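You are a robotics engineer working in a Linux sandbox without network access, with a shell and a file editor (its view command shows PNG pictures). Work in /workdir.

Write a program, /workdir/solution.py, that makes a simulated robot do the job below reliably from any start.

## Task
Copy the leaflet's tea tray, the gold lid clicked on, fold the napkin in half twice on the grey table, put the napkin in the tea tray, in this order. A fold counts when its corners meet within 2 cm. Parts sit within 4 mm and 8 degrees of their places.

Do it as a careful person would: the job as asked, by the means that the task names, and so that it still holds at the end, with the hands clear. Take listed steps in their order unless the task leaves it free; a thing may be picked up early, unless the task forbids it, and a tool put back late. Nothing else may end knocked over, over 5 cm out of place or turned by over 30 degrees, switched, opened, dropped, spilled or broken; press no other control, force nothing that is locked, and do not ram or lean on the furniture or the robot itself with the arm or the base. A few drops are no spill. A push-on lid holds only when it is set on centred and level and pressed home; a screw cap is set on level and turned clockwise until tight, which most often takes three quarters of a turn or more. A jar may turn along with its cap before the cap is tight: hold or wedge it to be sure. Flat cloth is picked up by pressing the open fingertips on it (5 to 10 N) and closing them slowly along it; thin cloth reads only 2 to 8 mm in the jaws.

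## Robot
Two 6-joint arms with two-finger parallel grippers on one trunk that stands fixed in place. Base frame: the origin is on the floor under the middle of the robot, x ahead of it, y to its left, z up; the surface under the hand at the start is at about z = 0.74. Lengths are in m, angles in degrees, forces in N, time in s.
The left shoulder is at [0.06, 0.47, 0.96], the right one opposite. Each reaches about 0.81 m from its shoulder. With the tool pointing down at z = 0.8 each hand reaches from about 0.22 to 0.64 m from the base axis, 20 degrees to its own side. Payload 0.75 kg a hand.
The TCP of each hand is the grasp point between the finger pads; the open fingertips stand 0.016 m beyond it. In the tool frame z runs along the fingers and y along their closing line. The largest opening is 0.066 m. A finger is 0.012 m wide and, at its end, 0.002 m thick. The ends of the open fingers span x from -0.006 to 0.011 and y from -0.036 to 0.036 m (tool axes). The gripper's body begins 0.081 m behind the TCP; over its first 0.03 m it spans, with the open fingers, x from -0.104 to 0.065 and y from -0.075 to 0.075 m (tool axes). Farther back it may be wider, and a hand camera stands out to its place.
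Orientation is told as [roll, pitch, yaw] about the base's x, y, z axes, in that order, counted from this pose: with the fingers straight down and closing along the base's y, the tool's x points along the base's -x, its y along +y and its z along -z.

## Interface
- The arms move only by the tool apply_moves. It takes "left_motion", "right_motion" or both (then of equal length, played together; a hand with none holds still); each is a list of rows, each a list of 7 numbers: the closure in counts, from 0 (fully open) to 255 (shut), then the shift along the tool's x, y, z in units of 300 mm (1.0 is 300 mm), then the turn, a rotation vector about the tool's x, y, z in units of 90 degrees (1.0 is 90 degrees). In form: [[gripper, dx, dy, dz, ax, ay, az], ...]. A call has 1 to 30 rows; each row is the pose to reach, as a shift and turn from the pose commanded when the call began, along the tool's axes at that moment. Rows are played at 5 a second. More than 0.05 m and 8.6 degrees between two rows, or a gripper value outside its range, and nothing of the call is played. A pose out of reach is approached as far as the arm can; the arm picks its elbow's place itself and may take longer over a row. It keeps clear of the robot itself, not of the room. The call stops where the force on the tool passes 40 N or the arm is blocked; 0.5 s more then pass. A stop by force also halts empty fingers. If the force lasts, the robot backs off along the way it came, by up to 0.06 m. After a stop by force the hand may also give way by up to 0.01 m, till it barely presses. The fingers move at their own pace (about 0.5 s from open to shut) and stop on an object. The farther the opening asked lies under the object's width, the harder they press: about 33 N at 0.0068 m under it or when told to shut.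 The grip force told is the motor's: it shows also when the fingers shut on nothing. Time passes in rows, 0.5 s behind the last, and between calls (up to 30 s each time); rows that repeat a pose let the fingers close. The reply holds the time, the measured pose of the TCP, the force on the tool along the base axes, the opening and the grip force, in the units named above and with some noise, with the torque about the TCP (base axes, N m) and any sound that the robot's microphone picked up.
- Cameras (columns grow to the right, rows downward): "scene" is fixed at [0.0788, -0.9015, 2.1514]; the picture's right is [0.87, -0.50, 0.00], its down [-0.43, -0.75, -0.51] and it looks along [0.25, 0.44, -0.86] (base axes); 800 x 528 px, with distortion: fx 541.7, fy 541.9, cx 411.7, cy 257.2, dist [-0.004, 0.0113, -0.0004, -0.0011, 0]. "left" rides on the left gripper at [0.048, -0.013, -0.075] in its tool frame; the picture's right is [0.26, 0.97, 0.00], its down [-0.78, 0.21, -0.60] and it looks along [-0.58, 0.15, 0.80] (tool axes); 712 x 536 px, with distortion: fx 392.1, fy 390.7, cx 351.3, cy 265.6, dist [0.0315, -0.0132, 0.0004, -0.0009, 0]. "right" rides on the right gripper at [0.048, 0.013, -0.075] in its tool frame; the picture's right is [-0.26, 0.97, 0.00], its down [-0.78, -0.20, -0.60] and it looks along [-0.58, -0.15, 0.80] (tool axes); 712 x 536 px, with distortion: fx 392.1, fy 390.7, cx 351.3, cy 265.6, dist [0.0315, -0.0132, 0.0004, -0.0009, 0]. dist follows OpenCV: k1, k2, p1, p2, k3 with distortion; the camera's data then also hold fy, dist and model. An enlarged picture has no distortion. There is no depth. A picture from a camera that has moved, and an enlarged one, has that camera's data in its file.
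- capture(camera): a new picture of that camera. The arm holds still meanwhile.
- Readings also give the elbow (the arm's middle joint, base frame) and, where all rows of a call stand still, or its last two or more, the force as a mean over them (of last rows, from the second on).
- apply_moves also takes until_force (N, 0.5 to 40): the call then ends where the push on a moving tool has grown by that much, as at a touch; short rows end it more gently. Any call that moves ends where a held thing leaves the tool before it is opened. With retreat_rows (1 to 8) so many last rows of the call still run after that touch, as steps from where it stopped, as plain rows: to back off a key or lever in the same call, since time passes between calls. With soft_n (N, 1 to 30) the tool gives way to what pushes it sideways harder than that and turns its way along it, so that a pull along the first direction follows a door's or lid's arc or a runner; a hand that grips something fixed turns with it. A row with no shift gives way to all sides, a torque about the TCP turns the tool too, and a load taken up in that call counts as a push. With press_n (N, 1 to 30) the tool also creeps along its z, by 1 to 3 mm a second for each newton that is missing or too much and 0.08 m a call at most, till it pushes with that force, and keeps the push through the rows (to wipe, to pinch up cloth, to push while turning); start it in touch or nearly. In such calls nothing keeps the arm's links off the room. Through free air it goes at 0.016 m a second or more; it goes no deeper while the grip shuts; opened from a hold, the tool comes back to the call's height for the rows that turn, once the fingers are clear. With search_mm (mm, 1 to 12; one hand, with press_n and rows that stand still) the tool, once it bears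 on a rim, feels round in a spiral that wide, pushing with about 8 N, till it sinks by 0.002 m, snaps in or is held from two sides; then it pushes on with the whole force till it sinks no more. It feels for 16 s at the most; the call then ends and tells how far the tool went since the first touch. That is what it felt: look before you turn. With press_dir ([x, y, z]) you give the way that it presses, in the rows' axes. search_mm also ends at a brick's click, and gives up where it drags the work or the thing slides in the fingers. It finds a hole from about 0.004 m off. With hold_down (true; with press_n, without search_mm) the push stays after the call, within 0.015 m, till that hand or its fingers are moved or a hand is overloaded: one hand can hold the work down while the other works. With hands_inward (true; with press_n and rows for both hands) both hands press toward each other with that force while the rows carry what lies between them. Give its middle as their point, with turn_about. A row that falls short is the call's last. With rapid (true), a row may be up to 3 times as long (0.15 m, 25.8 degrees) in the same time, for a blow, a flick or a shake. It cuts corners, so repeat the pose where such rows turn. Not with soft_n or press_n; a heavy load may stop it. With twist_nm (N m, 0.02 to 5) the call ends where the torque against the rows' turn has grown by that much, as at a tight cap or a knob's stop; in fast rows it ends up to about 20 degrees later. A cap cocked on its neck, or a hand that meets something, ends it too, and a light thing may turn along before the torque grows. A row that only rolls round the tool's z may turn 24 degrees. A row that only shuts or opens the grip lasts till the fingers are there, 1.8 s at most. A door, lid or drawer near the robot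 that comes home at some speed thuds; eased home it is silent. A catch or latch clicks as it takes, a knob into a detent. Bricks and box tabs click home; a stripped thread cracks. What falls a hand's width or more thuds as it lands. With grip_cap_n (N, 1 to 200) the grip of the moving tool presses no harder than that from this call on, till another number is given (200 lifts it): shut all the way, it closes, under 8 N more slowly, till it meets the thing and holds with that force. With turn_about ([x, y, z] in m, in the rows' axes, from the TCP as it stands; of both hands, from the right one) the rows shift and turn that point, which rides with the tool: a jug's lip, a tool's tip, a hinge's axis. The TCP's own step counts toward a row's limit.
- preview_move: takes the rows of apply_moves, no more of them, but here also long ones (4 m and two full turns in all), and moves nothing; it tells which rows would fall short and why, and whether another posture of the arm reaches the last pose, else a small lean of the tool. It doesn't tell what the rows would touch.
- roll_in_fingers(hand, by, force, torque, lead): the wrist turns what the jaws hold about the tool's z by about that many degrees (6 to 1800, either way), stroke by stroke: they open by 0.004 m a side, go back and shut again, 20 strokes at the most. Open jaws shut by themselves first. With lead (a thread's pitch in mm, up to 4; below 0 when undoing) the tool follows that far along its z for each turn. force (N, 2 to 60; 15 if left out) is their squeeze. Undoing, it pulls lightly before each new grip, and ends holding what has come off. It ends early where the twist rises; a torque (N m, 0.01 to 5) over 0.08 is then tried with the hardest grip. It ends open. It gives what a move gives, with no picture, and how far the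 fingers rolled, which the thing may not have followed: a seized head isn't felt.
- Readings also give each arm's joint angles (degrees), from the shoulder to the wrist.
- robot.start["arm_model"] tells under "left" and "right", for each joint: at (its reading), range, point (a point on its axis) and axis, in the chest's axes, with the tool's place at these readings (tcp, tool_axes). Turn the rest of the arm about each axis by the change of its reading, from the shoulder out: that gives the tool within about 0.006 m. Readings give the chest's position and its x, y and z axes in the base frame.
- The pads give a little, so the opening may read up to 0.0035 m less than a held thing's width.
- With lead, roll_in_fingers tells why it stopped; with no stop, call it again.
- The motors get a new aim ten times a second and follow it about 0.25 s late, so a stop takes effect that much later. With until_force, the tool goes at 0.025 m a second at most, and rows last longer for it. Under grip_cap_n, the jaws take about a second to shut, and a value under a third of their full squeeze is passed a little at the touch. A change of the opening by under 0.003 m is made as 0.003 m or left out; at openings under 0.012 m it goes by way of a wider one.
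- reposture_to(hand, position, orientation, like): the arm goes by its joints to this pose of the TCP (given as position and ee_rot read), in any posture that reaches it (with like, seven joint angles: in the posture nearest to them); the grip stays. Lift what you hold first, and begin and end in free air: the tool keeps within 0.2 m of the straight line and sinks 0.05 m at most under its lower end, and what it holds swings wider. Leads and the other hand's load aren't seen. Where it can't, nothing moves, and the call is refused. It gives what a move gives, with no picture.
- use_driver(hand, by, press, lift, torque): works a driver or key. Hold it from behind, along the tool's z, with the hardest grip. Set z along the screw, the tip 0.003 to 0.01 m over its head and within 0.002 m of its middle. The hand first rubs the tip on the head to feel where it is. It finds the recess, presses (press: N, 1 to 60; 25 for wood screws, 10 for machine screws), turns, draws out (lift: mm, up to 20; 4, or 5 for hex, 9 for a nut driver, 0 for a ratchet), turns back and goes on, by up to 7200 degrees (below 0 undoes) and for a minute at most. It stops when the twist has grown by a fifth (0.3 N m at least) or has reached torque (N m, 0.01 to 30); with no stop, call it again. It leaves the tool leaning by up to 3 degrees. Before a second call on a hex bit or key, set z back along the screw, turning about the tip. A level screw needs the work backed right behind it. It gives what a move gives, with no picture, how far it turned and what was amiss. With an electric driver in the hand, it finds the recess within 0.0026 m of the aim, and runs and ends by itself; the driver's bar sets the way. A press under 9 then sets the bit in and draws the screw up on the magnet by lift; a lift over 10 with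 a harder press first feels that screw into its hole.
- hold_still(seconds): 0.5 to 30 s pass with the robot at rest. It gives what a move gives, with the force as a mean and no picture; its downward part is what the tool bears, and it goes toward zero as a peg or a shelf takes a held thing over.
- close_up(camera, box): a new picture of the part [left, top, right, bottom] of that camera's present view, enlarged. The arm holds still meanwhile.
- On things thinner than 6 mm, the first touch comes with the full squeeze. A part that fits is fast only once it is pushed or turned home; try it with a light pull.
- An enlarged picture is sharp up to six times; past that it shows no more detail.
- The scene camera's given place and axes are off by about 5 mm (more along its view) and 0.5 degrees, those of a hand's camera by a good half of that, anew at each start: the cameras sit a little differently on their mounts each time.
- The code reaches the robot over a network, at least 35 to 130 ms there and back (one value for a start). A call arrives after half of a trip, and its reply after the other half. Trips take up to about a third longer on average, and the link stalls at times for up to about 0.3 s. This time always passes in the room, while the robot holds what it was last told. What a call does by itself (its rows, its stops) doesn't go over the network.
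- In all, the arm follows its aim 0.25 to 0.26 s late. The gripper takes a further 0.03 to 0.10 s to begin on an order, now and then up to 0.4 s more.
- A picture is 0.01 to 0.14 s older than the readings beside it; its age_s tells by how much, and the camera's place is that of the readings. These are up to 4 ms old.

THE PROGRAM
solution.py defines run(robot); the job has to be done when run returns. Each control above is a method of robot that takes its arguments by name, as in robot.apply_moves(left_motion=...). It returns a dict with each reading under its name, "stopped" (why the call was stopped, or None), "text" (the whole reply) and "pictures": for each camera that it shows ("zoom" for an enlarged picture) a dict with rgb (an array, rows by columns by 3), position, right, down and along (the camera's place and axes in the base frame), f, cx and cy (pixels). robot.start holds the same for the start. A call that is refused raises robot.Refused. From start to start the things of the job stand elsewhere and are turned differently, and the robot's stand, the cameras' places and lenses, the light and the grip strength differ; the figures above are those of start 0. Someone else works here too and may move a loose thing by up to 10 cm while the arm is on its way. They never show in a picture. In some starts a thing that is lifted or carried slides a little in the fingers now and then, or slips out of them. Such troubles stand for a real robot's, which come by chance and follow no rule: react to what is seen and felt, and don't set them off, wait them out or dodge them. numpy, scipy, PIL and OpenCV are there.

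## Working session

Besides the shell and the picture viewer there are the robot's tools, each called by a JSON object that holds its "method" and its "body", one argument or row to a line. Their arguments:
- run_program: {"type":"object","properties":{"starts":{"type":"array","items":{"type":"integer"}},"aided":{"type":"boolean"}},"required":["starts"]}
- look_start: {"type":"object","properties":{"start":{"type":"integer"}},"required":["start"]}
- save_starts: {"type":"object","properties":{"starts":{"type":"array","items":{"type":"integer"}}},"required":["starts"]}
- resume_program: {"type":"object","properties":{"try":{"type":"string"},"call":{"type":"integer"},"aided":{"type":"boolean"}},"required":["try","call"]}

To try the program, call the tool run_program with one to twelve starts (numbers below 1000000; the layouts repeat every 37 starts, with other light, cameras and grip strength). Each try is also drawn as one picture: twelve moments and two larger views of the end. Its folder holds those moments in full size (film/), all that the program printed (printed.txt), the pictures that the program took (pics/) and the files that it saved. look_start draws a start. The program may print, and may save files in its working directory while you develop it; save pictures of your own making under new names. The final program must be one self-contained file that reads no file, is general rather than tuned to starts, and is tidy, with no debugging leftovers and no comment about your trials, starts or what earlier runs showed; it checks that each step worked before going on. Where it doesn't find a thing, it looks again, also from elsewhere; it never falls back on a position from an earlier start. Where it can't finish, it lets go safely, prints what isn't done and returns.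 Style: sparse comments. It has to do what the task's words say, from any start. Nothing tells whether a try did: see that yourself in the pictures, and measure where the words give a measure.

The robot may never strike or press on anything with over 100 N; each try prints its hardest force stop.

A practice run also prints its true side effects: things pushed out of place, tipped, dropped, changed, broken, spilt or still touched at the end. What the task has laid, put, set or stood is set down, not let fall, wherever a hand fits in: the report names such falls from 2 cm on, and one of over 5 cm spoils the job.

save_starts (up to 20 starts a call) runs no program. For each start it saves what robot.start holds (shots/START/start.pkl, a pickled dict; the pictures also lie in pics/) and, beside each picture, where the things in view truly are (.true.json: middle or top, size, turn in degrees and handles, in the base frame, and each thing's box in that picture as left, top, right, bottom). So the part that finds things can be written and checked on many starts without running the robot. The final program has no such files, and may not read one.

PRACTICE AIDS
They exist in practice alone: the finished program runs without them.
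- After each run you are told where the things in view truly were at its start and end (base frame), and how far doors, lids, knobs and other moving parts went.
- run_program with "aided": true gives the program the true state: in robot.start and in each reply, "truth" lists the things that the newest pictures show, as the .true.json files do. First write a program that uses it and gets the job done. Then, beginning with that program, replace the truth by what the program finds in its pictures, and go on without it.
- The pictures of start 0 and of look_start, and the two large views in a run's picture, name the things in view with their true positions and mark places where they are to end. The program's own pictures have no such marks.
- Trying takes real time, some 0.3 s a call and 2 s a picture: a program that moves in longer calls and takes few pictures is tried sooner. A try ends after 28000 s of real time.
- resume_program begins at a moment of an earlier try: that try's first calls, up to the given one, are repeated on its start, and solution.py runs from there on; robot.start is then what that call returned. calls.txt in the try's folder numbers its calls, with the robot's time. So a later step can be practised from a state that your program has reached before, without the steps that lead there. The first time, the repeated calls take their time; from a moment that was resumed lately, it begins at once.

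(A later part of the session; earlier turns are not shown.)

View /workdir/dev/ov0.jpg

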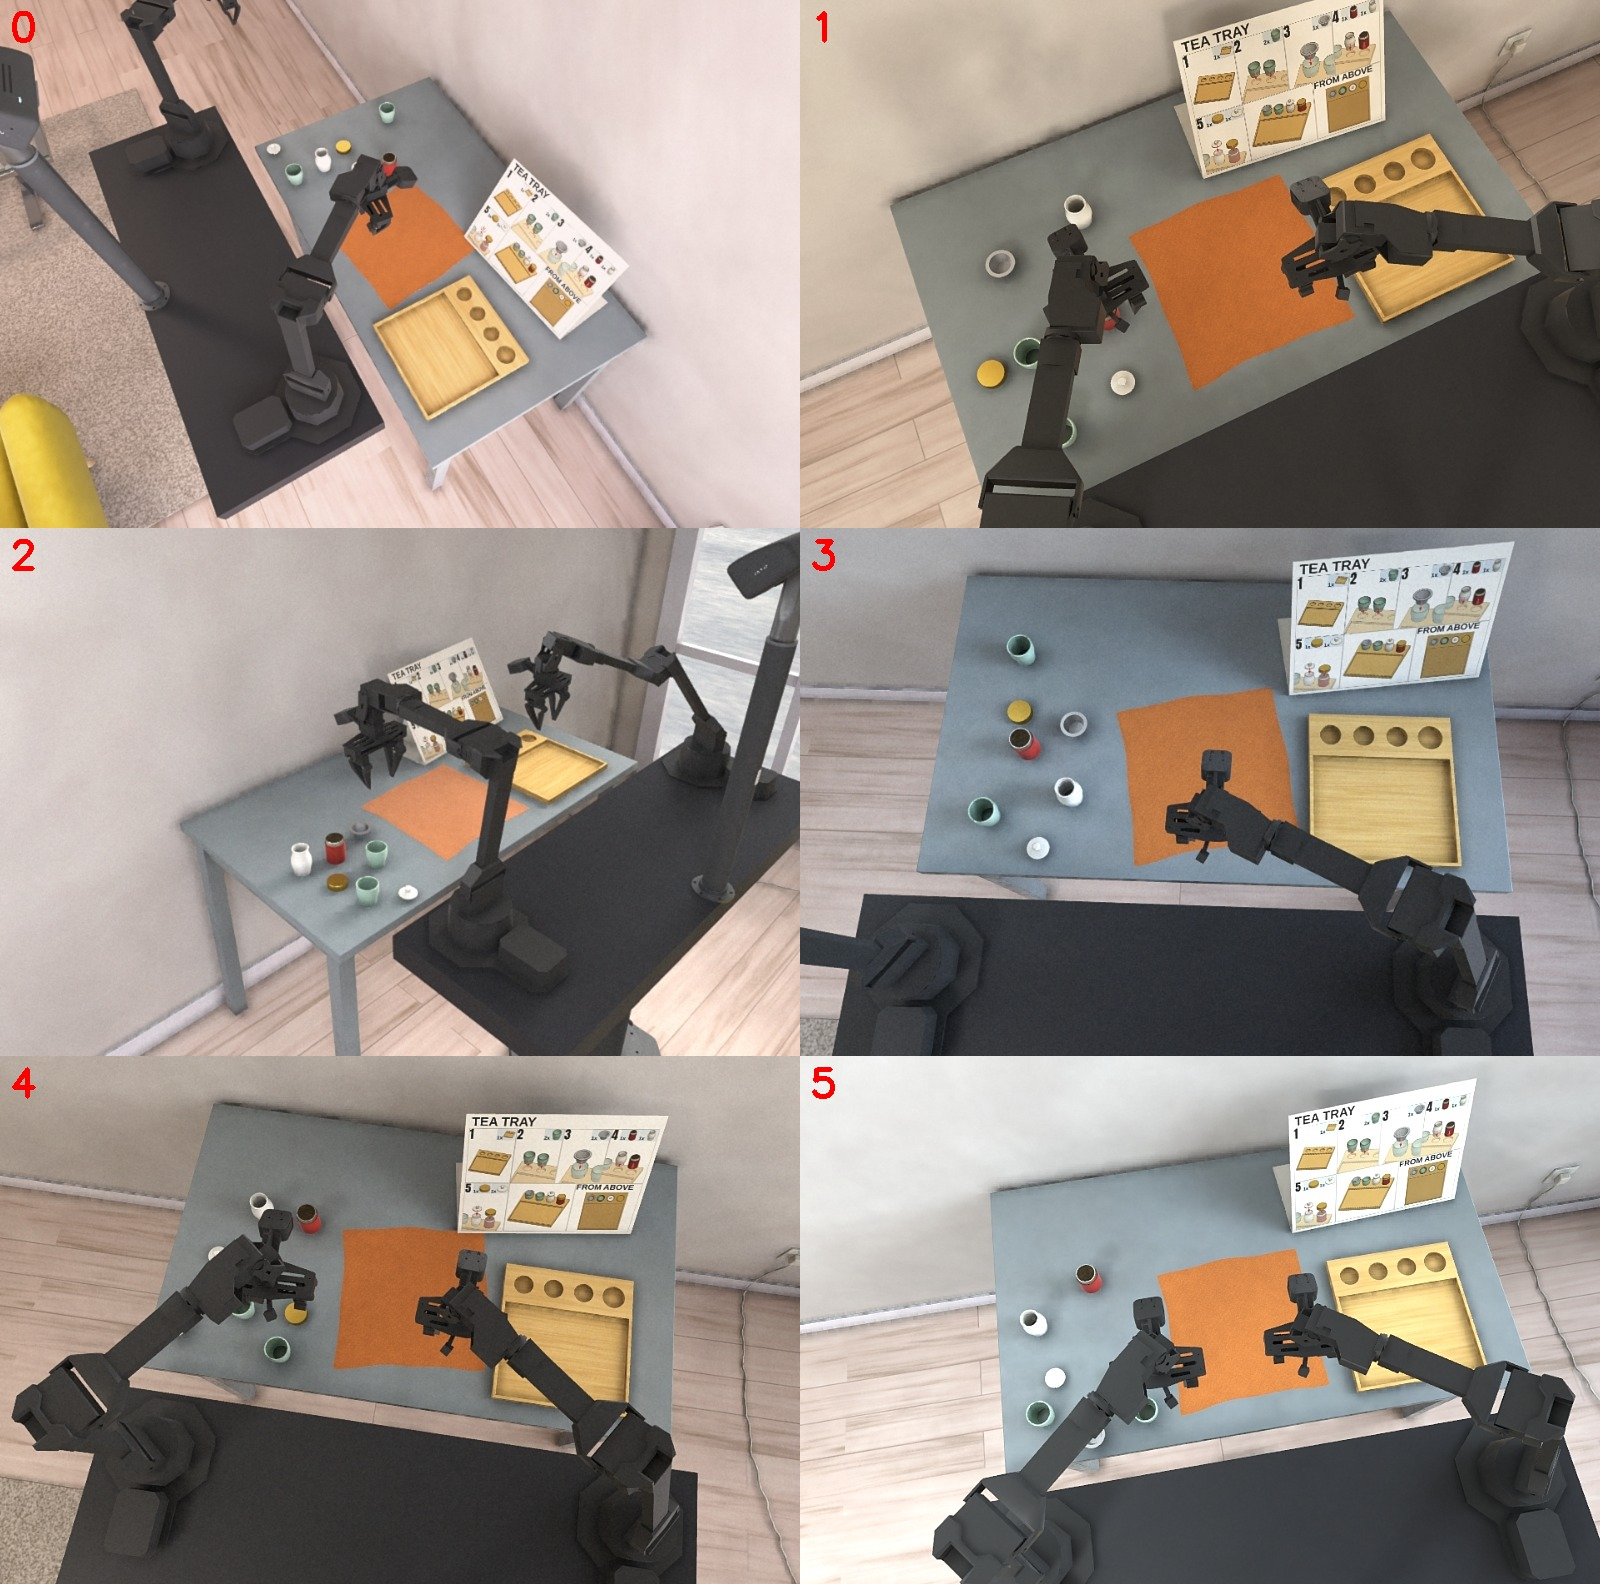

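View /workdir/dev/ov2.jpg

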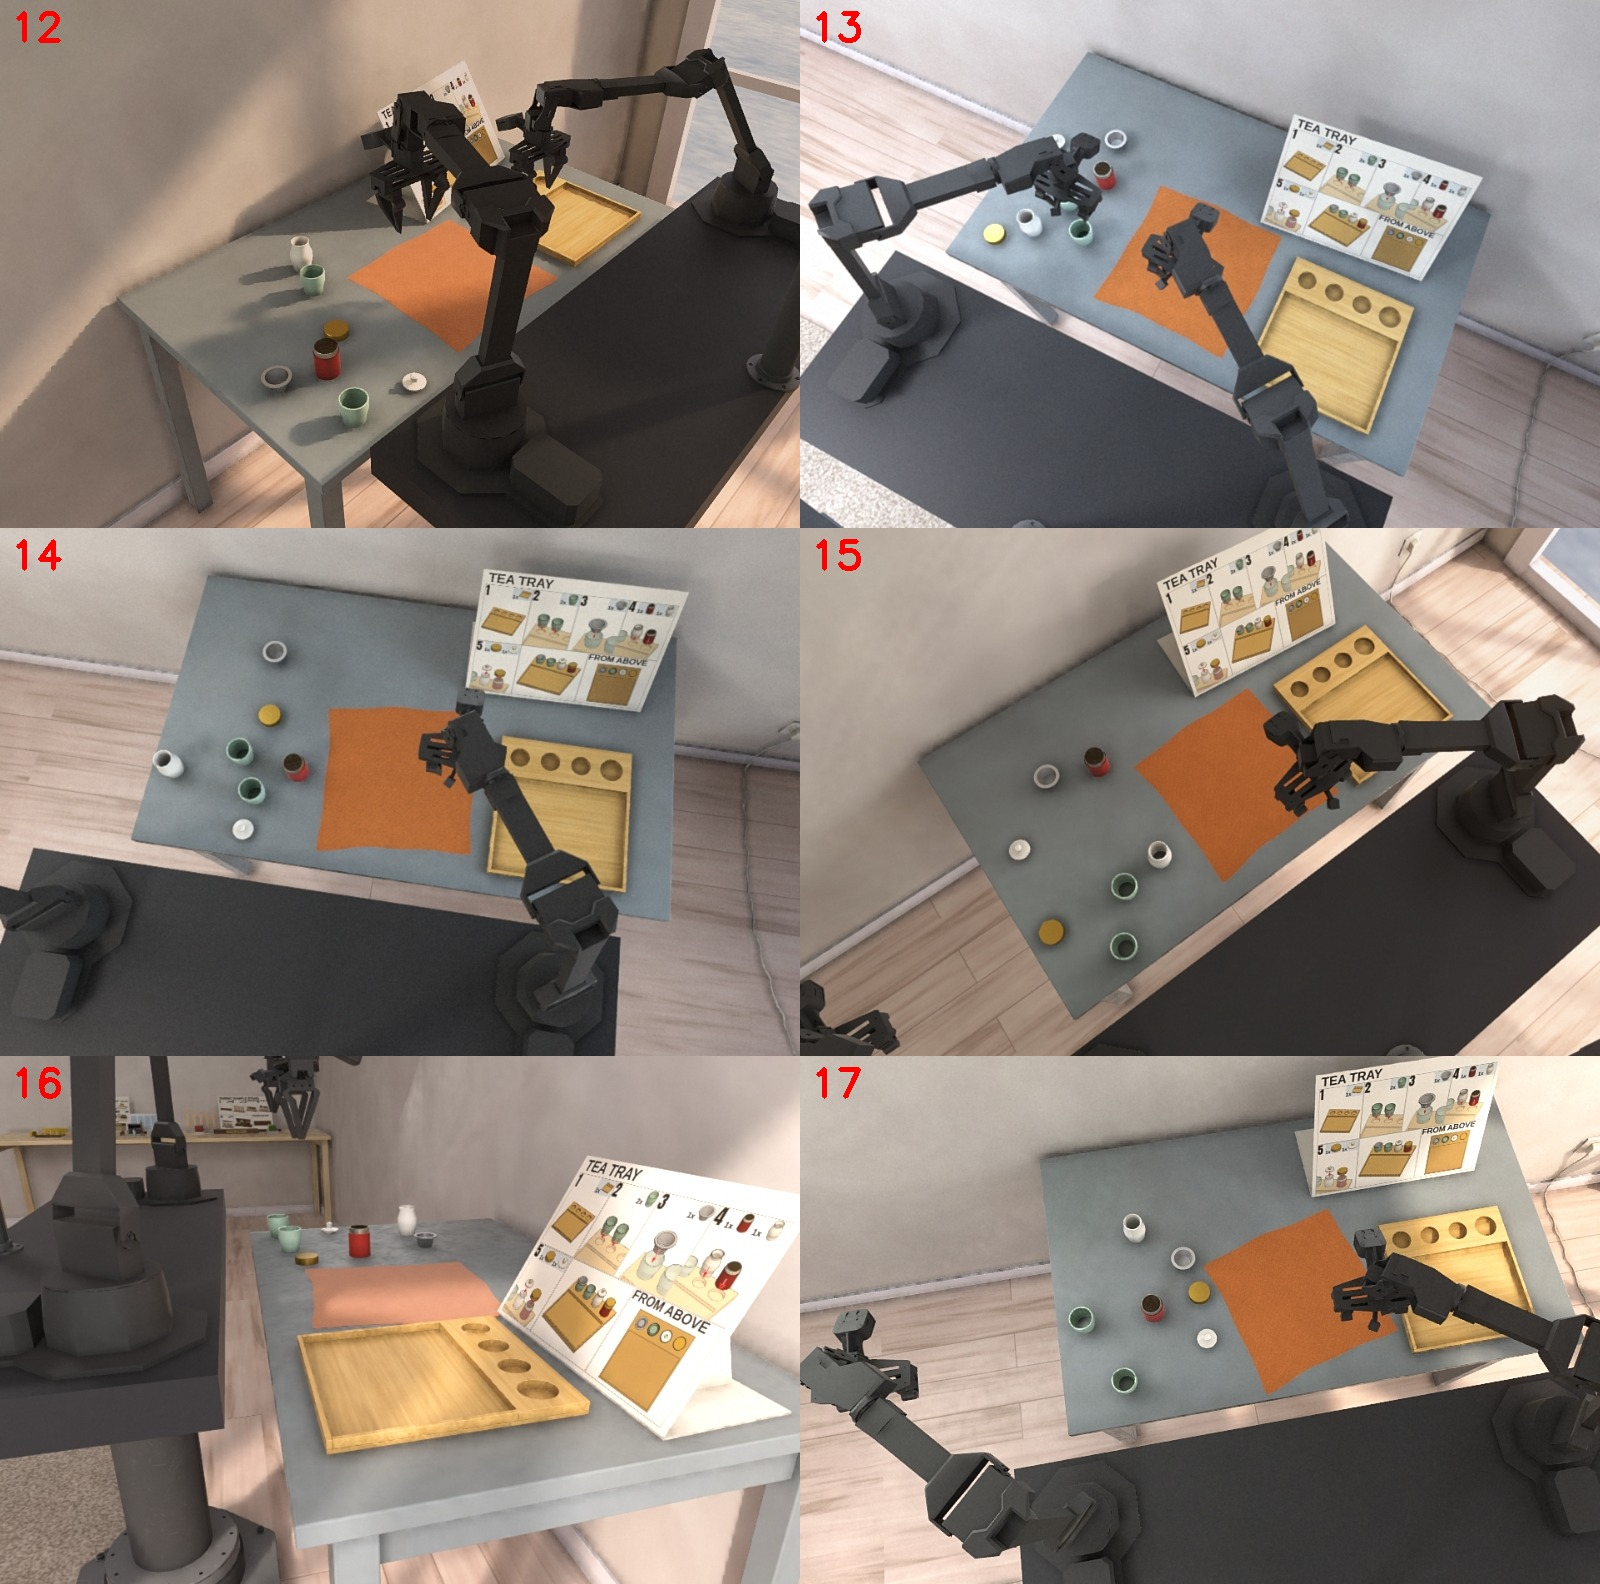

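```bash
cd /workdir; cat > dev/stats.py <<'E'
import json,pickle,numpy as np
for s in range(37):
    T={}
    for c in ('scene','left','right'):
        for t in json.load(open(f'shots/{s}/pics/000_{c}.true.json'))['things']:
            k=(t['name'],tuple(t.get('centre',t.get('top'))))
            T[k]=t
    tb=[t for k,t in T.items() if k[0]=='grey table']
    tr=[t for k,t in T.items() if k[0]=='tea tray' and 'top' in t]
    n=[t for k,t in T.items() if k[0]=='napkin']
    parts=np.array([k[1][:2] for k in T if k[0] not in('grey table','tea tray','napkin')])
    D=np.linalg.norm(parts[:,None]-parts[None],axis=2)+np.eye(len(parts))
    c=np.array(n[0]['corners']) if n else None
    ang=np.degrees(np.arctan2(*(c[1]-c[0])[[1,0]])) if n else 0
    print(s,'table',tb and (tb[0]['top'],tb[0]['yaw']),'tray',tr and (tr[0]['top'][:2],tr[0]['yaw']),'nap',n and n[0]['centre'][:2],round(ang),'n',len(parts),'x',parts[:,0].min(),parts[:,0].max(),'y',parts[:,1].min(),parts[:,1].max(),'mind %.3f'%D.min(),'reach %.2f %.2f'%(np.linalg.norm(parts-[.06,.47],axis=1).min(),np.linalg.norm(parts-[.06,.47],axis=1).max()), set(k[0] for k in T)-{'grey table','tea tray','napkin','small tea cup','honey pot','honey pot lid','tea caddy','caddy lid','tea strainer'})
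E
python3 dev/stats.py
cat > solution.py <<'E'
import numpy as np
def run(robot):
    print([m for m in dir(robot) if not m.startswith('_')])
    r=robot.close_up(camera='scene',box=[370,0,610,180])
    print(r['text']); print({k:(v if k!='rgb' else v.shape) for k,v in r['pictures']['zoom'].items()})
    robot.close_up(camera='scene',box=[470,50,600,140])
    robot.close_up(camera='scene',box=[380,90,510,180])
    robot.close_up(camera='scene',box=[450,0,590,90])
    robot.close_up(camera='scene',box=[170,180,310,290])
    robot.close_up(camera='scene',box=[160,320,350,410])
    r=robot.capture(camera='left')
    print(r.keys()); print(r.get('truth'))
E
```

```text
0 table ([0.585, -0.14, 0.74], -90.0) tray ([0.396, -0.485], -90.0) nap [0.491, -0.12] 9 n 6 x 0.288 0.694 y 0.135 0.407 mind 0.100 reach 0.24 0.65 set()
1 table ([0.535, 0.01, 0.74], -90.0) tray ([0.346, -0.335], -90.0) nap [0.441, 0.017] -2 n 7 x 0.293 0.683 y 0.26 0.526 mind 0.083 reach 0.23 0.66 set()
2 table ([0.635, 0.06, 0.74], -90.0) tray ([0.447, -0.285], -90.0) nap [0.531, 0.079] -1 n 7 x 0.324 0.587 y 0.344 0.545 mind 0.094 reach 0.27 0.54 set()
3 table ([0.585, -0.04, 0.74], -90.0) tray ([0.396, -0.385], -90.0) nap [0.469, -0.021] 11 n 7 x 0.29 0.724 y 0.257 0.424 mind 0.087 reach 0.28 0.67 set()
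4 table ([0.585, 0.01, 0.74], -90.0) tray ([0.396, -0.335], -90.0) nap [0.491, 0.022] 7 n 7 x 0.311 0.644 y 0.282 0.542 mind 0.097 reach 0.28 0.60 set()
5 table ([0.585, -0.04, 0.74], -90.0) tray ([0.397, -0.385], -90.0) nap [0.478, -0.007] 1 n 7 x 0.283 0.644 y 0.238 0.464 mind 0.088 reach 0.25 0.60 set()
6 table ([0.585, -0.04, 0.74], -90.0) tray ([0.396, -0.385], -90.0) nap [0.44, -0.038] 2 n 7 x 0.342 0.678 y 0.195 0.49 mind 0.102 reach 0.38 0.68 set()
7 table ([0.585, -0.04, 0.74], -90.0) tray ([0.397, -0.385], -90.0) nap [0.442, -0.002] 2 n 7 x 0.304 0.727 y 0.196 0.488 mind 0.108 reach 0.25 0.72 set()
8 table ([0.585, -0.04, 0.74], -90.0) tray ([0.396, -0.385], -90.0) nap [0.439, -0.03] 3 n 7 x 0.301 0.716 y 0.221 0.465 mind 0.107 reach 0.24 0.70 set()
9 table ([0.585, 0.06, 0.74], -90.0) tray ([0.397, -0.285], -90.0) nap [0.45, 0.069] 4 n 6 x 0.328 0.713 y 0.247 0.567 mind 0.102 reach 0.29 0.69 set()
10 table ([0.585, -0.04, 0.74], -90.0) tray ([0.396, -0.385], -90.0) nap [0.474, -0.011] 5 n 7 x 0.3 0.662 y 0.233 0.476 mind 0.087 reach 0.31 0.63 set()
11 table ([0.535, -0.09, 0.74], -90.0) tray ([0.346, -0.435], -90.0) nap [0.394, -0.086] 0 n 7 x 0.254 0.667 y 0.211 0.445 mind 0.096 reach 0.20 0.64 set()
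12 table ([0.585, 0.06, 0.74], -90.0) tray ([0.396, -0.285], -90.0) nap [0.458, 0.088] -1 n 7 x 0.284 0.728 y 0.306 0.576 mind 0.094 reach 0.24 0.69 set()
13 table ([0.585, -0.04, 0.74], -90.0) tray ([0.397, -0.385], -90.0) nap [0.47, -0.009] -1 n 7 x 0.329 0.694 y 0.266 0.474 mind 0.095 reach 0.27 0.65 set()
14 table ([0.585, -0.14, 0.74], -90.0) tray ([0.396, -0.485], -90.0) nap [0.469, -0.11] 6 n 7 x 0.294 0.73 y 0.122 0.403 mind 0.083 reach 0.35 0.71 set()
15 table ([0.585, -0.14, 0.74], -90.0) tray ([0.397, -0.485], -90.0) nap [0.464, -0.121] 1 n 7 x 0.29 0.711 y 0.124 0.405 mind 0.099 reach 0.29 0.70 set()
16 table ([0.585, -0.14, 0.74], -90.0) tray ([0.396, -0.485], -90.0) nap [0.499, -0.122] 85 n 7 x 0.307 0.645 y 0.123 0.389 mind 0.110 reach 0.26 0.65 set()
17 table ([0.585, -0.09, 0.74], -90.0) tray ([0.397, -0.435], -90.0) nap [0.464, -0.061] 15 n 7 x 0.326 0.684 y 0.171 0.443 mind 0.087 reach 0.29 0.65 set()
18 table ([0.585, -0.04, 0.74], -90.0) tray ([0.397, -0.385], -90.0) nap [0.475, -0.012] 13 n 7 x 0.33 0.772 y 0.248 0.417 mind 0.091 reach 0.30 0.73 set()
19 table ([0.585, -0.04, 0.74], -90.0) tray ([0.396, -0.385], -90.0) nap [0.506, -0.016] 12 n 7 x 0.289 0.704 y 0.19 0.493 mind 0.108 reach 0.23 0.70 set()
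20 table ([0.585, 0.06, 0.74], -90.0) tray ([0.396, -0.285], -90.0) nap [0.43, 0.085] 2 n 7 x 0.293 0.676 y 0.314 0.541 mind 0.074 reach 0.24 0.64 set()
21 table ([0.585, 0.01, 0.74], -90.0) tray ([0.396, -0.335], -90.0) nap [0.451, 0.035] 8 n 7 x 0.318 0.665 y 0.303 0.537 mind 0.098 reach 0.28 0.62 set()
22 table ([0.585, -0.04, 0.74], -90.0) tray ([0.396, -0.385], -90.0) nap [0.467, -0.017] 3 n 7 x 0.365 0.672 y 0.205 0.502 mind 0.096 reach 0.31 0.67 set()
23 table ([0.585, -0.04, 0.74], -90.0) tray ([0.396, -0.385], -90.0) nap [0.458, -0.01] 4 n 7 x 0.322 0.671 y 0.21 0.498 mind 0.087 reach 0.27 0.66 set()
24 table ([0.585, 0.06, 0.74], -90.0) tray ([0.396, -0.285], -90.0) nap [0.455, 0.094] 4 n 7 x 0.291 0.742 y 0.293 0.558 mind 0.084 reach 0.25 0.70 set()
25 table ([0.585, 0.01, 0.74], -90.0) tray ([0.396, -0.335], -90.0) nap [0.486, 0.039] 87 n 7 x 0.28 0.75 y 0.221 0.502 mind 0.107 reach 0.22 0.69 set()
26 table ([0.585, -0.14, 0.74], -90.0) tray ([0.396, -0.485], -90.0) nap [0.497, -0.119] 7 n 7 x 0.293 0.698 y 0.107 0.375 mind 0.111 reach 0.30 0.73 set()
27 table ([0.585, -0.09, 0.74], -90.0) tray ([0.396, -0.435], -90.0) nap [0.474, -0.066] 84 n 7 x 0.281 0.643 y 0.188 0.41 mind 0.103 reach 0.25 0.62 set()
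28 table ([0.535, -0.09, 0.74], -90.0) tray ([0.346, -0.435], -90.0) nap [0.47, -0.064] 7 n 7 x 0.276 0.504 y 0.196 0.446 mind 0.091 reach 0.25 0.51 set()
29 table ([0.585, -0.04, 0.74], -90.0) tray ([0.396, -0.385], -90.0) nap [0.481, 0.017] 0 n 7 x 0.331 0.666 y 0.252 0.484 mind 0.108 reach 0.32 0.64 set()
30 table ([0.585, -0.04, 0.74], -90.0) tray ([0.396, -0.385], -90.0) nap [0.456, -0.003] 5 n 7 x 0.3 0.687 y 0.255 0.454 mind 0.081 reach 0.27 0.65 set()
31 table ([0.585, -0.09, 0.74], -90.0) tray ([0.396, -0.435], -90.0) nap [0.457, -0.07] 86 n 7 x 0.305 0.692 y 0.166 0.454 mind 0.094 reach 0.28 0.66 set()
32 table ([0.535, 0.01, 0.74], -90.0) tray ([0.347, -0.335], -90.0) nap [0.406, 0.032] 11 n 7 x 0.301 0.531 y 0.261 0.511 mind 0.092 reach 0.25 0.49 set()
33 table ([0.585, -0.14, 0.74], -90.0) tray ([0.397, -0.485], -90.0) nap [0.482, -0.096] 0 n 7 x 0.315 0.676 y 0.124 0.377 mind 0.096 reach 0.28 0.67 set()
34 table ([0.535, 0.01, 0.74], -90.0) tray ([0.346, -0.335], -90.0) nap [0.387, 0.046] 2 n 7 x 0.252 0.696 y 0.196 0.483 mind 0.085 reach 0.21 0.69 set()
35 table ([0.585, -0.04, 0.74], -90.0) tray ([0.396, -0.385], -90.0) nap [0.482, -0.021] 7 n 7 x 0.326 0.68 y 0.197 0.473 mind 0.079 reach 0.29 0.67 set()
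36 table ([0.535, -0.09, 0.74], -90.0) tray ([0.346, -0.435], -90.0) nap [0.423, -0.053] 1 n 7 x 0.308 0.685 y 0.167 0.43 mind 0.097 reach 0.30 0.69 set()
```

{"method": "run_program", "body": {
  "starts": [1],
  "aided": true
}}

```text
start 1: the program ran to its end; ended at 0 s after 7 calls; force stops 0; side effects: none; picture: runs/004_start1/film.png
truly, at the start (base frame, m): small tea cup middle [0.45, 0.443, 0.767], turned 89.0 degrees; small tea cup middle [0.293, 0.442, 0.767], turned -104.0 degrees; honey pot middle [0.683, 0.26, 0.777], turned -140.0 degrees; honey pot lid middle [0.335, 0.311, 0.754], turned 45.0 degrees; tea caddy middle [0.466, 0.29, 0.773], turned -171.0 degrees; tea strainer middle [0.65, 0.438, 0.754], turned -165.0 degrees; caddy lid middle [0.455, 0.526, 0.748], turned -155.0 degrees; napkin middle [0.441, 0.017, 0.74], its own corners [[0.267, 0.197, 0.741], [0.265, -0.146, 0.741], [0.606, -0.156, 0.741], [0.609, 0.188, 0.741]], 100% lying open; grey table top [0.535, 0.01, 0.74], turned -90.0 degrees; tea tray top [0.346, -0.335, 0.746], turned -90.0 degrees; tea tray middle [0.39, -0.335, 0.749], turned -90.0 degrees
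truly, at the end (base frame, m): small tea cup middle [0.45, 0.443, 0.767], turned 89.0 degrees; small tea cup middle [0.293, 0.442, 0.767], turned -104.0 degrees; honey pot middle [0.683, 0.26, 0.777], turned -140.0 degrees; honey pot lid middle [0.335, 0.311, 0.754], turned 45.0 degrees; tea caddy middle [0.466, 0.29, 0.773], turned -171.0 degrees; tea strainer middle [0.65, 0.438, 0.754], turned -165.0 degrees; caddy lid middle [0.455, 0.526, 0.748], turned -155.0 degrees; napkin middle [0.441, 0.017, 0.74], its own corners [[0.267, 0.197, 0.741], [0.265, -0.146, 0.741], [0.606, -0.156, 0.741], [0.609, 0.188, 0.741]], 100% lying open; grey table top [0.535, 0.01, 0.74], turned -90.0 degrees; tea tray top [0.346, -0.335, 0.746], turned -90.0 degrees; tea tray middle [0.39, -0.335, 0.749], turned -90.0 degrees
['Refused', 'start']
2.91 times; it has an f, cx and cy of its own
{'position': array([0.0263, 0.2675, 2.0308]), 'right': array([-0.4233, -0.906 ,  0.    ]), 'down': array([-0.8421,  0.3934, -0.3689]), 'along': array([ 0.3342, -0.1562, -0.9295]), 'f': 2003.3, 'cx': 171.3, 'cy': 749.4, 'age_s': 0.02, 'rgb': (525, 800, 3)}
dict_keys(['stopped', 'text', 'taken', 'truth', 'pictures'])
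[{'name': 'small tea cup', 'centre': [0.45, 0.443, 0.767], 'size': [0.054, 0.053, 0.054], 'yaw': 89.0, 'tilt': 0, 'foot_top_z': [0.74, 0.794]}, {'name': 'small tea cup', 'centre': [0.293, 0.442, 0.767], 'size': [0.054, 0.053, 0.054], 'yaw': -104.0, 'tilt': 0, 'foot_top_z': [0.74, 0.794]}, {'name': 'honey pot', 'centre': [0.683, 0.26, 0.777], 'size': [0.052, 0.051, 0.075], 'yaw': -140.0, 'tilt': 0, 'foot_top_z': [0.74, 0.815]}, {'name': 'honey pot lid', 'centre': [0.335, 0.311, 0.754], 'size': [0.045, 0.045, 0.029], 'yaw': 45.0, 'tilt': 0, 'foot_top_z': [0.74, 0.769]}, {'name': 'tea caddy', 'centre': [0.466, 0.29, 0.773], 'size': [0.05, 0.05, 0.067], 'yaw': -171.0, 'tilt': 0, 'foot_top_z': [0.74, 0.807]}, {'name': 'tea strainer', 'centre': [0.65, 0.438, 0.754], 'size': [0.057, 0.057, 0.029], 'yaw': -165.0, 'tilt': 0, 'foot_top_z': [0.74, 0.769]}, {'name': 'caddy lid', 'centre': [0.455, 0.526, 0.748], 'size': [0.052, 0.052, 0.016], 'yaw': -155.0, 'tilt': 0, 'foot_top_z': [0.74, 0.756]}, {'name': 'napkin', 'centre': [0.441, 0.017, 0.74], 'corners': [[0.265, -0.146, 0.741], [0.606, -0.156, 0.741], [0.609, 0.188, 0.741], [0.267, 0.197, 0.741]], 'top_z': 0.742, 'own_corners': [[0.267, 0.197, 0.741], [0.265, -0.146, 0.741], [0.606, -0.156, 0.741], [0.609, 0.188, 0.741]], 'lies_open': 1.0}, {'name': 'grey table', 'top': [0.535, 0.01, 0.74], 'size': [1.18, 0.68], 'yaw': -90.0}, {'name': 'tea tray', 'top': [0.346, -0.335, 0.746], 'size': [0.28, 0.214], 'yaw': -90.0}, {'name': 'tea tray', 'centre': [0.39, -0.335, 0.749], 'size': [0.3, 0.32, 0.018], 'yaw': -90.0, 'tilt': 0, 'foot_top_z': [0.74, 0.758]}]
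```

```bash
cd /workdir; ls -R runs/004_start1; cat runs/004_start1/calls.txt
```

```text
runs/004_start1:
calls.txt
film
film.png
pics
printed.txt
solution.py

runs/004_start1/film:
00_0s.png
01_0s.png
02_0s.png
03_0s.png
04_0s.png
05_0s.png
06_0s.png
07_0s.png
08_0s.png
09_0s.png
10_0s.png
11_0s.png

runs/004_start1/pics:
000_left.json
000_left.png
000_right.json
000_right.png
000_scene.json
000_scene.png
001_zoom.json
001_zoom.png
002_zoom.json
002_zoom.png
003_zoom.json
003_zoom.png
004_zoom.json
004_zoom.png
005_zoom.json
005_zoom.png
006_zoom.json
006_zoom.png
007_left.json
007_left.png
1 0.1 s close_up
2 0.1 s close_up
3 0.2 s close_up
4 0.2 s close_up
5 0.3 s close_up
6 0.3 s close_up
7 0.4 s capture
```

```bash
cd /workdir; cat > dev/mont.py <<'E'
import sys,cv2,numpy as np
out=sys.argv[1]; cols=int(sys.argv[2]); w=int(sys.argv[3]); fs=sys.argv[4:]
ims=[]
for f in fs:
    im=cv2.imread(f); h=int(w*0.75)
    s=min(w/im.shape[1],h/im.shape[0]); im=cv2.resize(im,None,fx=s,fy=s,interpolation=cv2.INTER_AREA if s<1 else cv2.INTER_CUBIC)
    c=np.zeros((h,w,3),np.uint8); c[:min(h,im.shape[0]),:min(w,im.shape[1])]=im[:h,:w]
    cv2.putText(c,f.split('/')[-1][:-4],(4,16),0,0.5,(0,0,255),1)
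    ims.append(c)
while len(ims)%cols: ims.append(np.zeros_like(ims[0]))
cv2.imwrite(out,np.vstack([np.hstack(ims[i:i+cols]) for i in range(0,len(ims),cols)]),[1,90])
E
python3 dev/mont.py dev/m.jpg 2 800 runs/004_start1/pics/00[1-6]_zoom.png
```

```text
(no output)
```

View /workdir/dev/m.jpg

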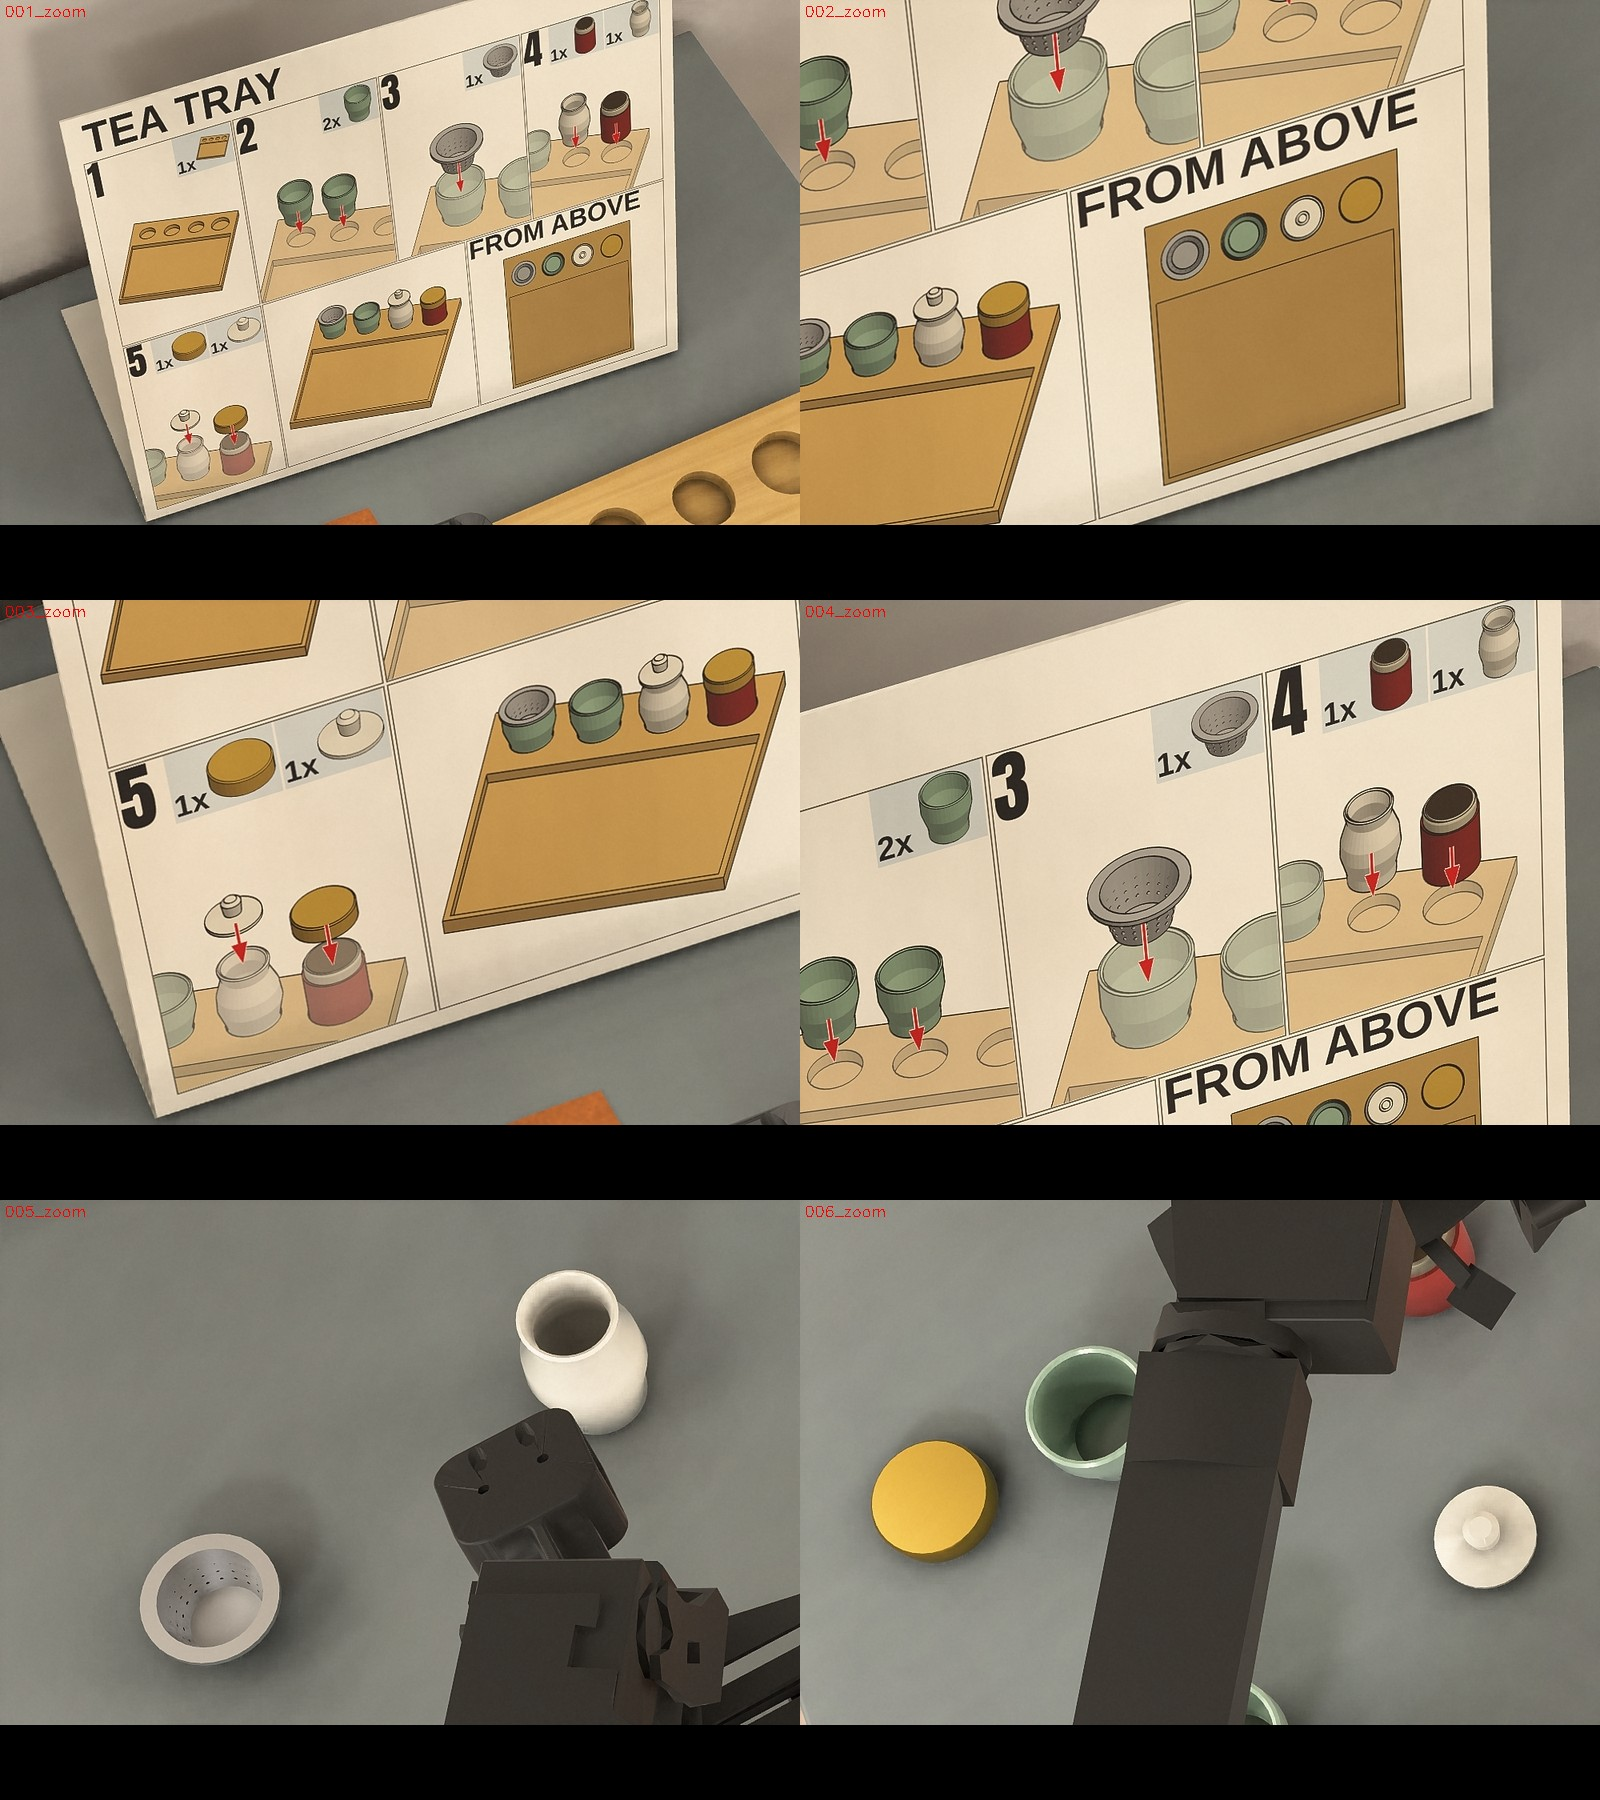

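```bash
cd /workdir; cat > dev/base0.py <<'E'
import pickle, time
import numpy as np, cv2
from scipy.spatial.transform import Rotation as Rot
R0=np.diag([-1.,1,-1])
def rpy(r): return Rot.from_euler('xyz',r,degrees=True).as_matrix()@R0
def to_rpy(R): return Rot.from_matrix(R@R0).as_euler('xyz',degrees=True)
def ori(yaw,tilt=0,spin=0):
    return Rot.from_euler('ZYZ',[yaw,-tilt,spin],degrees=True).as_matrix()@R0
LOG=[]
class Rec:
    def __init__(s,robot):
        s.r=robot; s.last=dict(robot.start); s.n=0
        LOG.append(('start',{}, {k:v for k,v in robot.start.items()}))
    def call(s,name,**kw):
        r=getattr(s.r,name)(**kw)
        LOG.append((name,kw,dict(r),dict(s.last,pictures=None)))
        if 'left_position' in r: s.last=r
        return r
    def save(s):
        for e in LOG:
            for p in (e[2].get('pictures') or {}).values():
                if not isinstance(p['rgb'],bytes): p['rgb']=cv2.imencode('.png',p['rgb'])[1].tobytes()
        pickle.dump(LOG,open('log.pkl','wb'))
    def pose(s,h): return np.array(s.last[h+'_position']),rpy(s.last[h+'_ee_rot'])
    def rows(s,h,p,R,g,step=0.04,ang=7,hold=1):
        p0,Rm=s.pose(h)
        d=Rm.T@(np.array(p)-p0); w=Rot.from_matrix(Rm.T@R).as_rotvec(degrees=True)
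        n=int(max(1,np.ceil(np.linalg.norm(d)/step),np.ceil(np.linalg.norm(w)/ang)))
        rows=[[g,*(d*(i+1)/n/0.3),*(w*(i+1)/n/90)] for i in range(n)]
        return rows+[rows[-1]]*hold
    def go(s,h,p,R,g=0,**kw):
        rows=s.rows(h,p,R,g)
        r=s.call('apply_moves',**{h+'_motion':rows},**kw)
        q,Q=s.pose(h)
        print(h,'err mm',np.round((q-p)*1000,1),'deg',np.round(Rot.from_matrix(Q@R.T).as_rotvec(degrees=True),1),r['stopped'],'F',r[h+'_wrist_force'],'t',r['time'])
        return r
E
cat dev/base0.py > solution.py; cat >> solution.py <<'E'
def run(robot):
    b=Rec(robot)
    tr=[t for t in robot.start['truth'] if t['name']=='tea tray' and 'top' in t][0]['top']
    c=np.array([tr[0]+0.044,tr[1],0.75])
    r=b.call('preview_move',right_motion=[[0,0,0,0,0,0,0],[0,-2,0,0,0,0,0]]); print(r)
    r=b.go('right',c+[-0.1,0,0.25],ori(0,-20)); print(r['text']); print(r.keys(), r['pictures'].keys())
    b.call('capture',camera='right')
    for d,o in [([-0.05,0,0.25],(0,-20)),([0.0,0,0.2],(0,-20)),([0.0,0,0.2],(0,0)),([0.05,0.05,0.15],(0,0)),([0.05,-0.05,0.15],(0,0)),([0.1,0.0,0.12],(0,0)),([0.1,0.0,0.12],(45,0)),([0.05,-0.1,0.15],(90,0)),([0.05,-0.1,0.15],(45,0)),([0.05,0.1,0.15],(-45,0)),([0.05,0.1,0.15],(-90,0)),([-0.1,0.0,0.15],(0,0)),([-0.1,0.0,0.15],(0,20)),([0.,0.0,0.08],(0,20)),([0.,0.0,0.08],(0,0)),([-0.15,0.0,0.3],(0,0))]:
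        b.go('right',c+d,ori(*o)); b.call('capture',camera='right')
    b.go('right',c+[0.1,0,0.1],ori(0,0))
    for i in range(4): b.go('right',c+[0.1,0,0.1],ori(0,0))
    for ax in range(3):
      for s in (1,1,1,1,-1,-1,-1,-1,-1,-1):
        d=np.zeros(3); d[ax]=s*0.001
        p,_=b.pose('right')
        b.call('apply_moves',right_motion=[[0,*(d/0.3),0,0,0]]*2)
        print(ax,s,np.round((b.pose('right')[0]-p)*1000,1),b.last['right_wrist_force'],b.last['right_ee_rot'])
    r=b.call('reposture_to',hand='left',position=[0.35,0.4,1.05],orientation=[0,20,0]); print(r['text'])
    b.call('capture',camera='left')
    b.go('left',[0.45,0.4,1.05],ori(0,-20)); b.call('capture',camera='left')
    b.go('left',[0.3,0.4,1.05],ori(0,0)); b.call('capture',camera='left')
    b.save()
E
```

```text
(no output)
```

{"method": "run_program", "body": {
  "starts": [1],
  "aided": true
}}

```text
start 1: the program ran to its end; ended at 71 s after 76 calls; force stops 0; side effects: none; picture: runs/005_start1/film.png
truly, at the start (base frame, m): small tea cup middle [0.45, 0.443, 0.767], turned 89.0 degrees; small tea cup middle [0.293, 0.442, 0.767], turned -104.0 degrees; honey pot middle [0.683, 0.26, 0.777], turned -140.0 degrees; honey pot lid middle [0.335, 0.311, 0.754], turned 45.0 degrees; tea caddy middle [0.466, 0.29, 0.773], turned -171.0 degrees; tea strainer middle [0.65, 0.438, 0.754], turned -165.0 degrees; caddy lid middle [0.455, 0.526, 0.748], turned -155.0 degrees; napkin middle [0.441, 0.017, 0.74], its own corners [[0.267, 0.197, 0.741], [0.265, -0.146, 0.741], [0.606, -0.156, 0.741], [0.609, 0.188, 0.741]], 100% lying open; grey table top [0.535, 0.01, 0.74], turned -90.0 degrees; tea tray top [0.346, -0.335, 0.746], turned -90.0 degrees; tea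 tray middle [0.39, -0.335, 0.749], turned -90.0 degrees
truly, at the end (base frame, m): small tea cup middle [0.45, 0.443, 0.767], turned 89.0 degrees; small tea cup middle [0.293, 0.442, 0.767], turned -104.0 degrees; honey pot middle [0.683, 0.26, 0.777], turned -140.0 degrees; honey pot lid middle [0.335, 0.311, 0.754], turned 45.0 degrees; tea caddy middle [0.466, 0.29, 0.773], turned -171.0 degrees; tea strainer middle [0.65, 0.438, 0.754], turned -165.0 degrees; caddy lid middle [0.455, 0.526, 0.748], turned -155.0 degrees; napkin middle [0.441, 0.017, 0.74], its own corners [[0.267, 0.197, 0.741], [0.265, -0.146, 0.741], [0.606, -0.156, 0.741], [0.609, 0.188, 0.741]], 100% lying open; grey table top [0.535, 0.01, 0.74], turned -90.0 degrees; tea tray top [0.346, -0.335, 0.746], turned -90.0 degrees; tea tray middle [0.39, -0.335, 0.749], turned -90.0 degrees; tea tray leaflet middle [0.739, -0.223, 0.873], turned -95.0 degrees
38.6
0 1 [0.1 0.1 0. ] [-2.4, 0.0, 0.3] [0.1, 0.5, -0.3]
0 1 [0.3 0.1 0. ] [0.2, -0.5, 0.5] [0.1, 0.5, -0.3]
0 1 [ 0.   0.4 -0.2] [1.5, 1.3, 0.8] [0.2, 0.3, -0.3]
0 1 [-0.1  0.   0. ] [3.1, 0.7, -0.8] [0.1, 0.4, -0.3]
0 -1 [-0.1  0.  -0.1] [0.9, 0.6, 0.7] [0.1, 0.4, -0.3]
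0 -1 [0.  0.1 0. ] [-0.1, -0.7, -0.6] [0.1, 0.4, -0.3]
0 -1 [0. 0. 0.] [-1.9, -0.5, 0.5] [0.1, 0.4, -0.3]
0 -1 [-0.2 -0.1  0.1] [-2.4, -0.3, -0.4] [0.1, 0.5, -0.3]
0 -1 [0.8 0.2 0.8] [-3.8, -0.1, 0.4] [0.2, 0.4, -0.3]
0 -1 [ 1.2  0.2 -0.3] [-4.4, -0.5, 1.1] [0.2, 0.3, -0.3]
1 1 [0.5 0.2 0.6] [-4.5, -1.2, -0.3] [0.2, 0.3, -0.3]
1 1 [ 0.1  0.  -0.2] [-3.9, -0.9, 0.5] [0.2, 0.3, -0.3]
1 1 [0.  0.1 0. ] [-2.5, -0.4, 0.4] [0.2, 0.3, -0.3]
1 1 [0.7 0.3 0.2] [-3.7, -2.0, -0.5] [0.2, 0.3, -0.3]
1 -1 [0.  0.1 0. ] [-3.6, -0.4, 0.2] [0.2, 0.3, -0.3]
1 -1 [0.1 0.1 0.1] [-3.1, -1.6, 0.5] [0.2, 0.3, -0.3]
1 -1 [0.2 0.1 0. ] [-1.8, -1.3, 1.5] [0.2, 0.3, -0.3]
1 -1 [ 0.2  0.  -0.1] [-1.0, 0.0, 0.9] [0.2, 0.2, -0.3]
1 -1 [0. 0. 0.] [-1.7, -0.5, 0.5] [0.2, 0.2, -0.2]
1 -1 [ 0.  -0.1 -0.1] [-1.3, 0.0, 0.8] [0.2, 0.2, -0.1]
2 1 [ 0.1 -0.2  0.3] [-0.1, 0.1, 0.4] [0.2, 0.2, -0.1]
2 1 [ 0.4  0.1 -0.1] [0.0, 0.7, 1.2] [0.3, 0.1, -0.1]
2 1 [ 0.7  0.3 -0.3] [-0.9, -0.1, 1.3] [0.3, -0.1, -0.1]
2 1 [ 0.5  0.  -0.3] [0.1, 0.6, 1.9] [0.4, -0.2, -0.1]
2 -1 [-0.1 -0.1 -0.1] [-0.8, 0.8, 1.4] [0.4, -0.2, -0.1]
2 -1 [-0.8 -0.2 -0.1] [-0.7, -0.1, 1.0] [0.3, -0.1, -0.1]
2 -1 [-0.5 -0.2  0. ] [-0.4, 1.0, 0.4] [0.3, 0.1, -0.1]
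2 -1 [ 0.  -0.3  0. ] [-0.7, 0.9, -0.3] [0.3, 0.2, -0.1]
2 -1 [-0.7  0.  -0.2] [-0.9, -0.6, 0.3] [0.2, 0.3, -0.1]
2 -1 [-0.4 -0.2  0. ] [-0.6, -0.3, -0.5] [0.2, 0.5, -0.1]
time: 68.3
left_position: [0.3488, 0.3997, 1.039]
left_ee_rot: [0.6, 21.8, 0.4]
left_wrist_force: [-0.3, 0.2, -2.4]
left_ft_torque: [0.02, -0.06, 0.05]
left_opening: 0.066
left_finger_force: 0.1
left_joint angles: [11.2, 2.3, 0.0, 94.0, 3.8, 105.2, 11.7]
left_elbow: [0.1302, 0.456, 1.257]
right_position: [0.4914, -0.3346, 0.8469]
right_ee_rot: [0.2, 0.5, -0.1]
right_wrist_force: [0.1, 0.5, -0.6]
right_ft_torque: [0.0, -0.03, -0.04]
right_opening: 0.066
right_finger_force: 0.0
right_joint angles: [17.3, 28.1, 0.0, 91.9, 0.4, 60.5, 17.1]
right_elbow: [0.245, -0.4129, 1.1969]
chest position: [0.0002, 0.0001, 0.96]
chest axes: [[1.0, 0.0, 0.0], [0.0, 1.0, 0.0], [0.0, 0.0, 1.0]]
left err mm [-1.3 -1.6  6.9] deg [-0.1 -0.5  0. ] None F [-5.6, 1.1, -2.9] t 69.7
left err mm [ 3.6  3.  -0.1] deg [-0.1 -0.2 -0.1] None F [3.7, -0.3, 1.0] t 71.3
```

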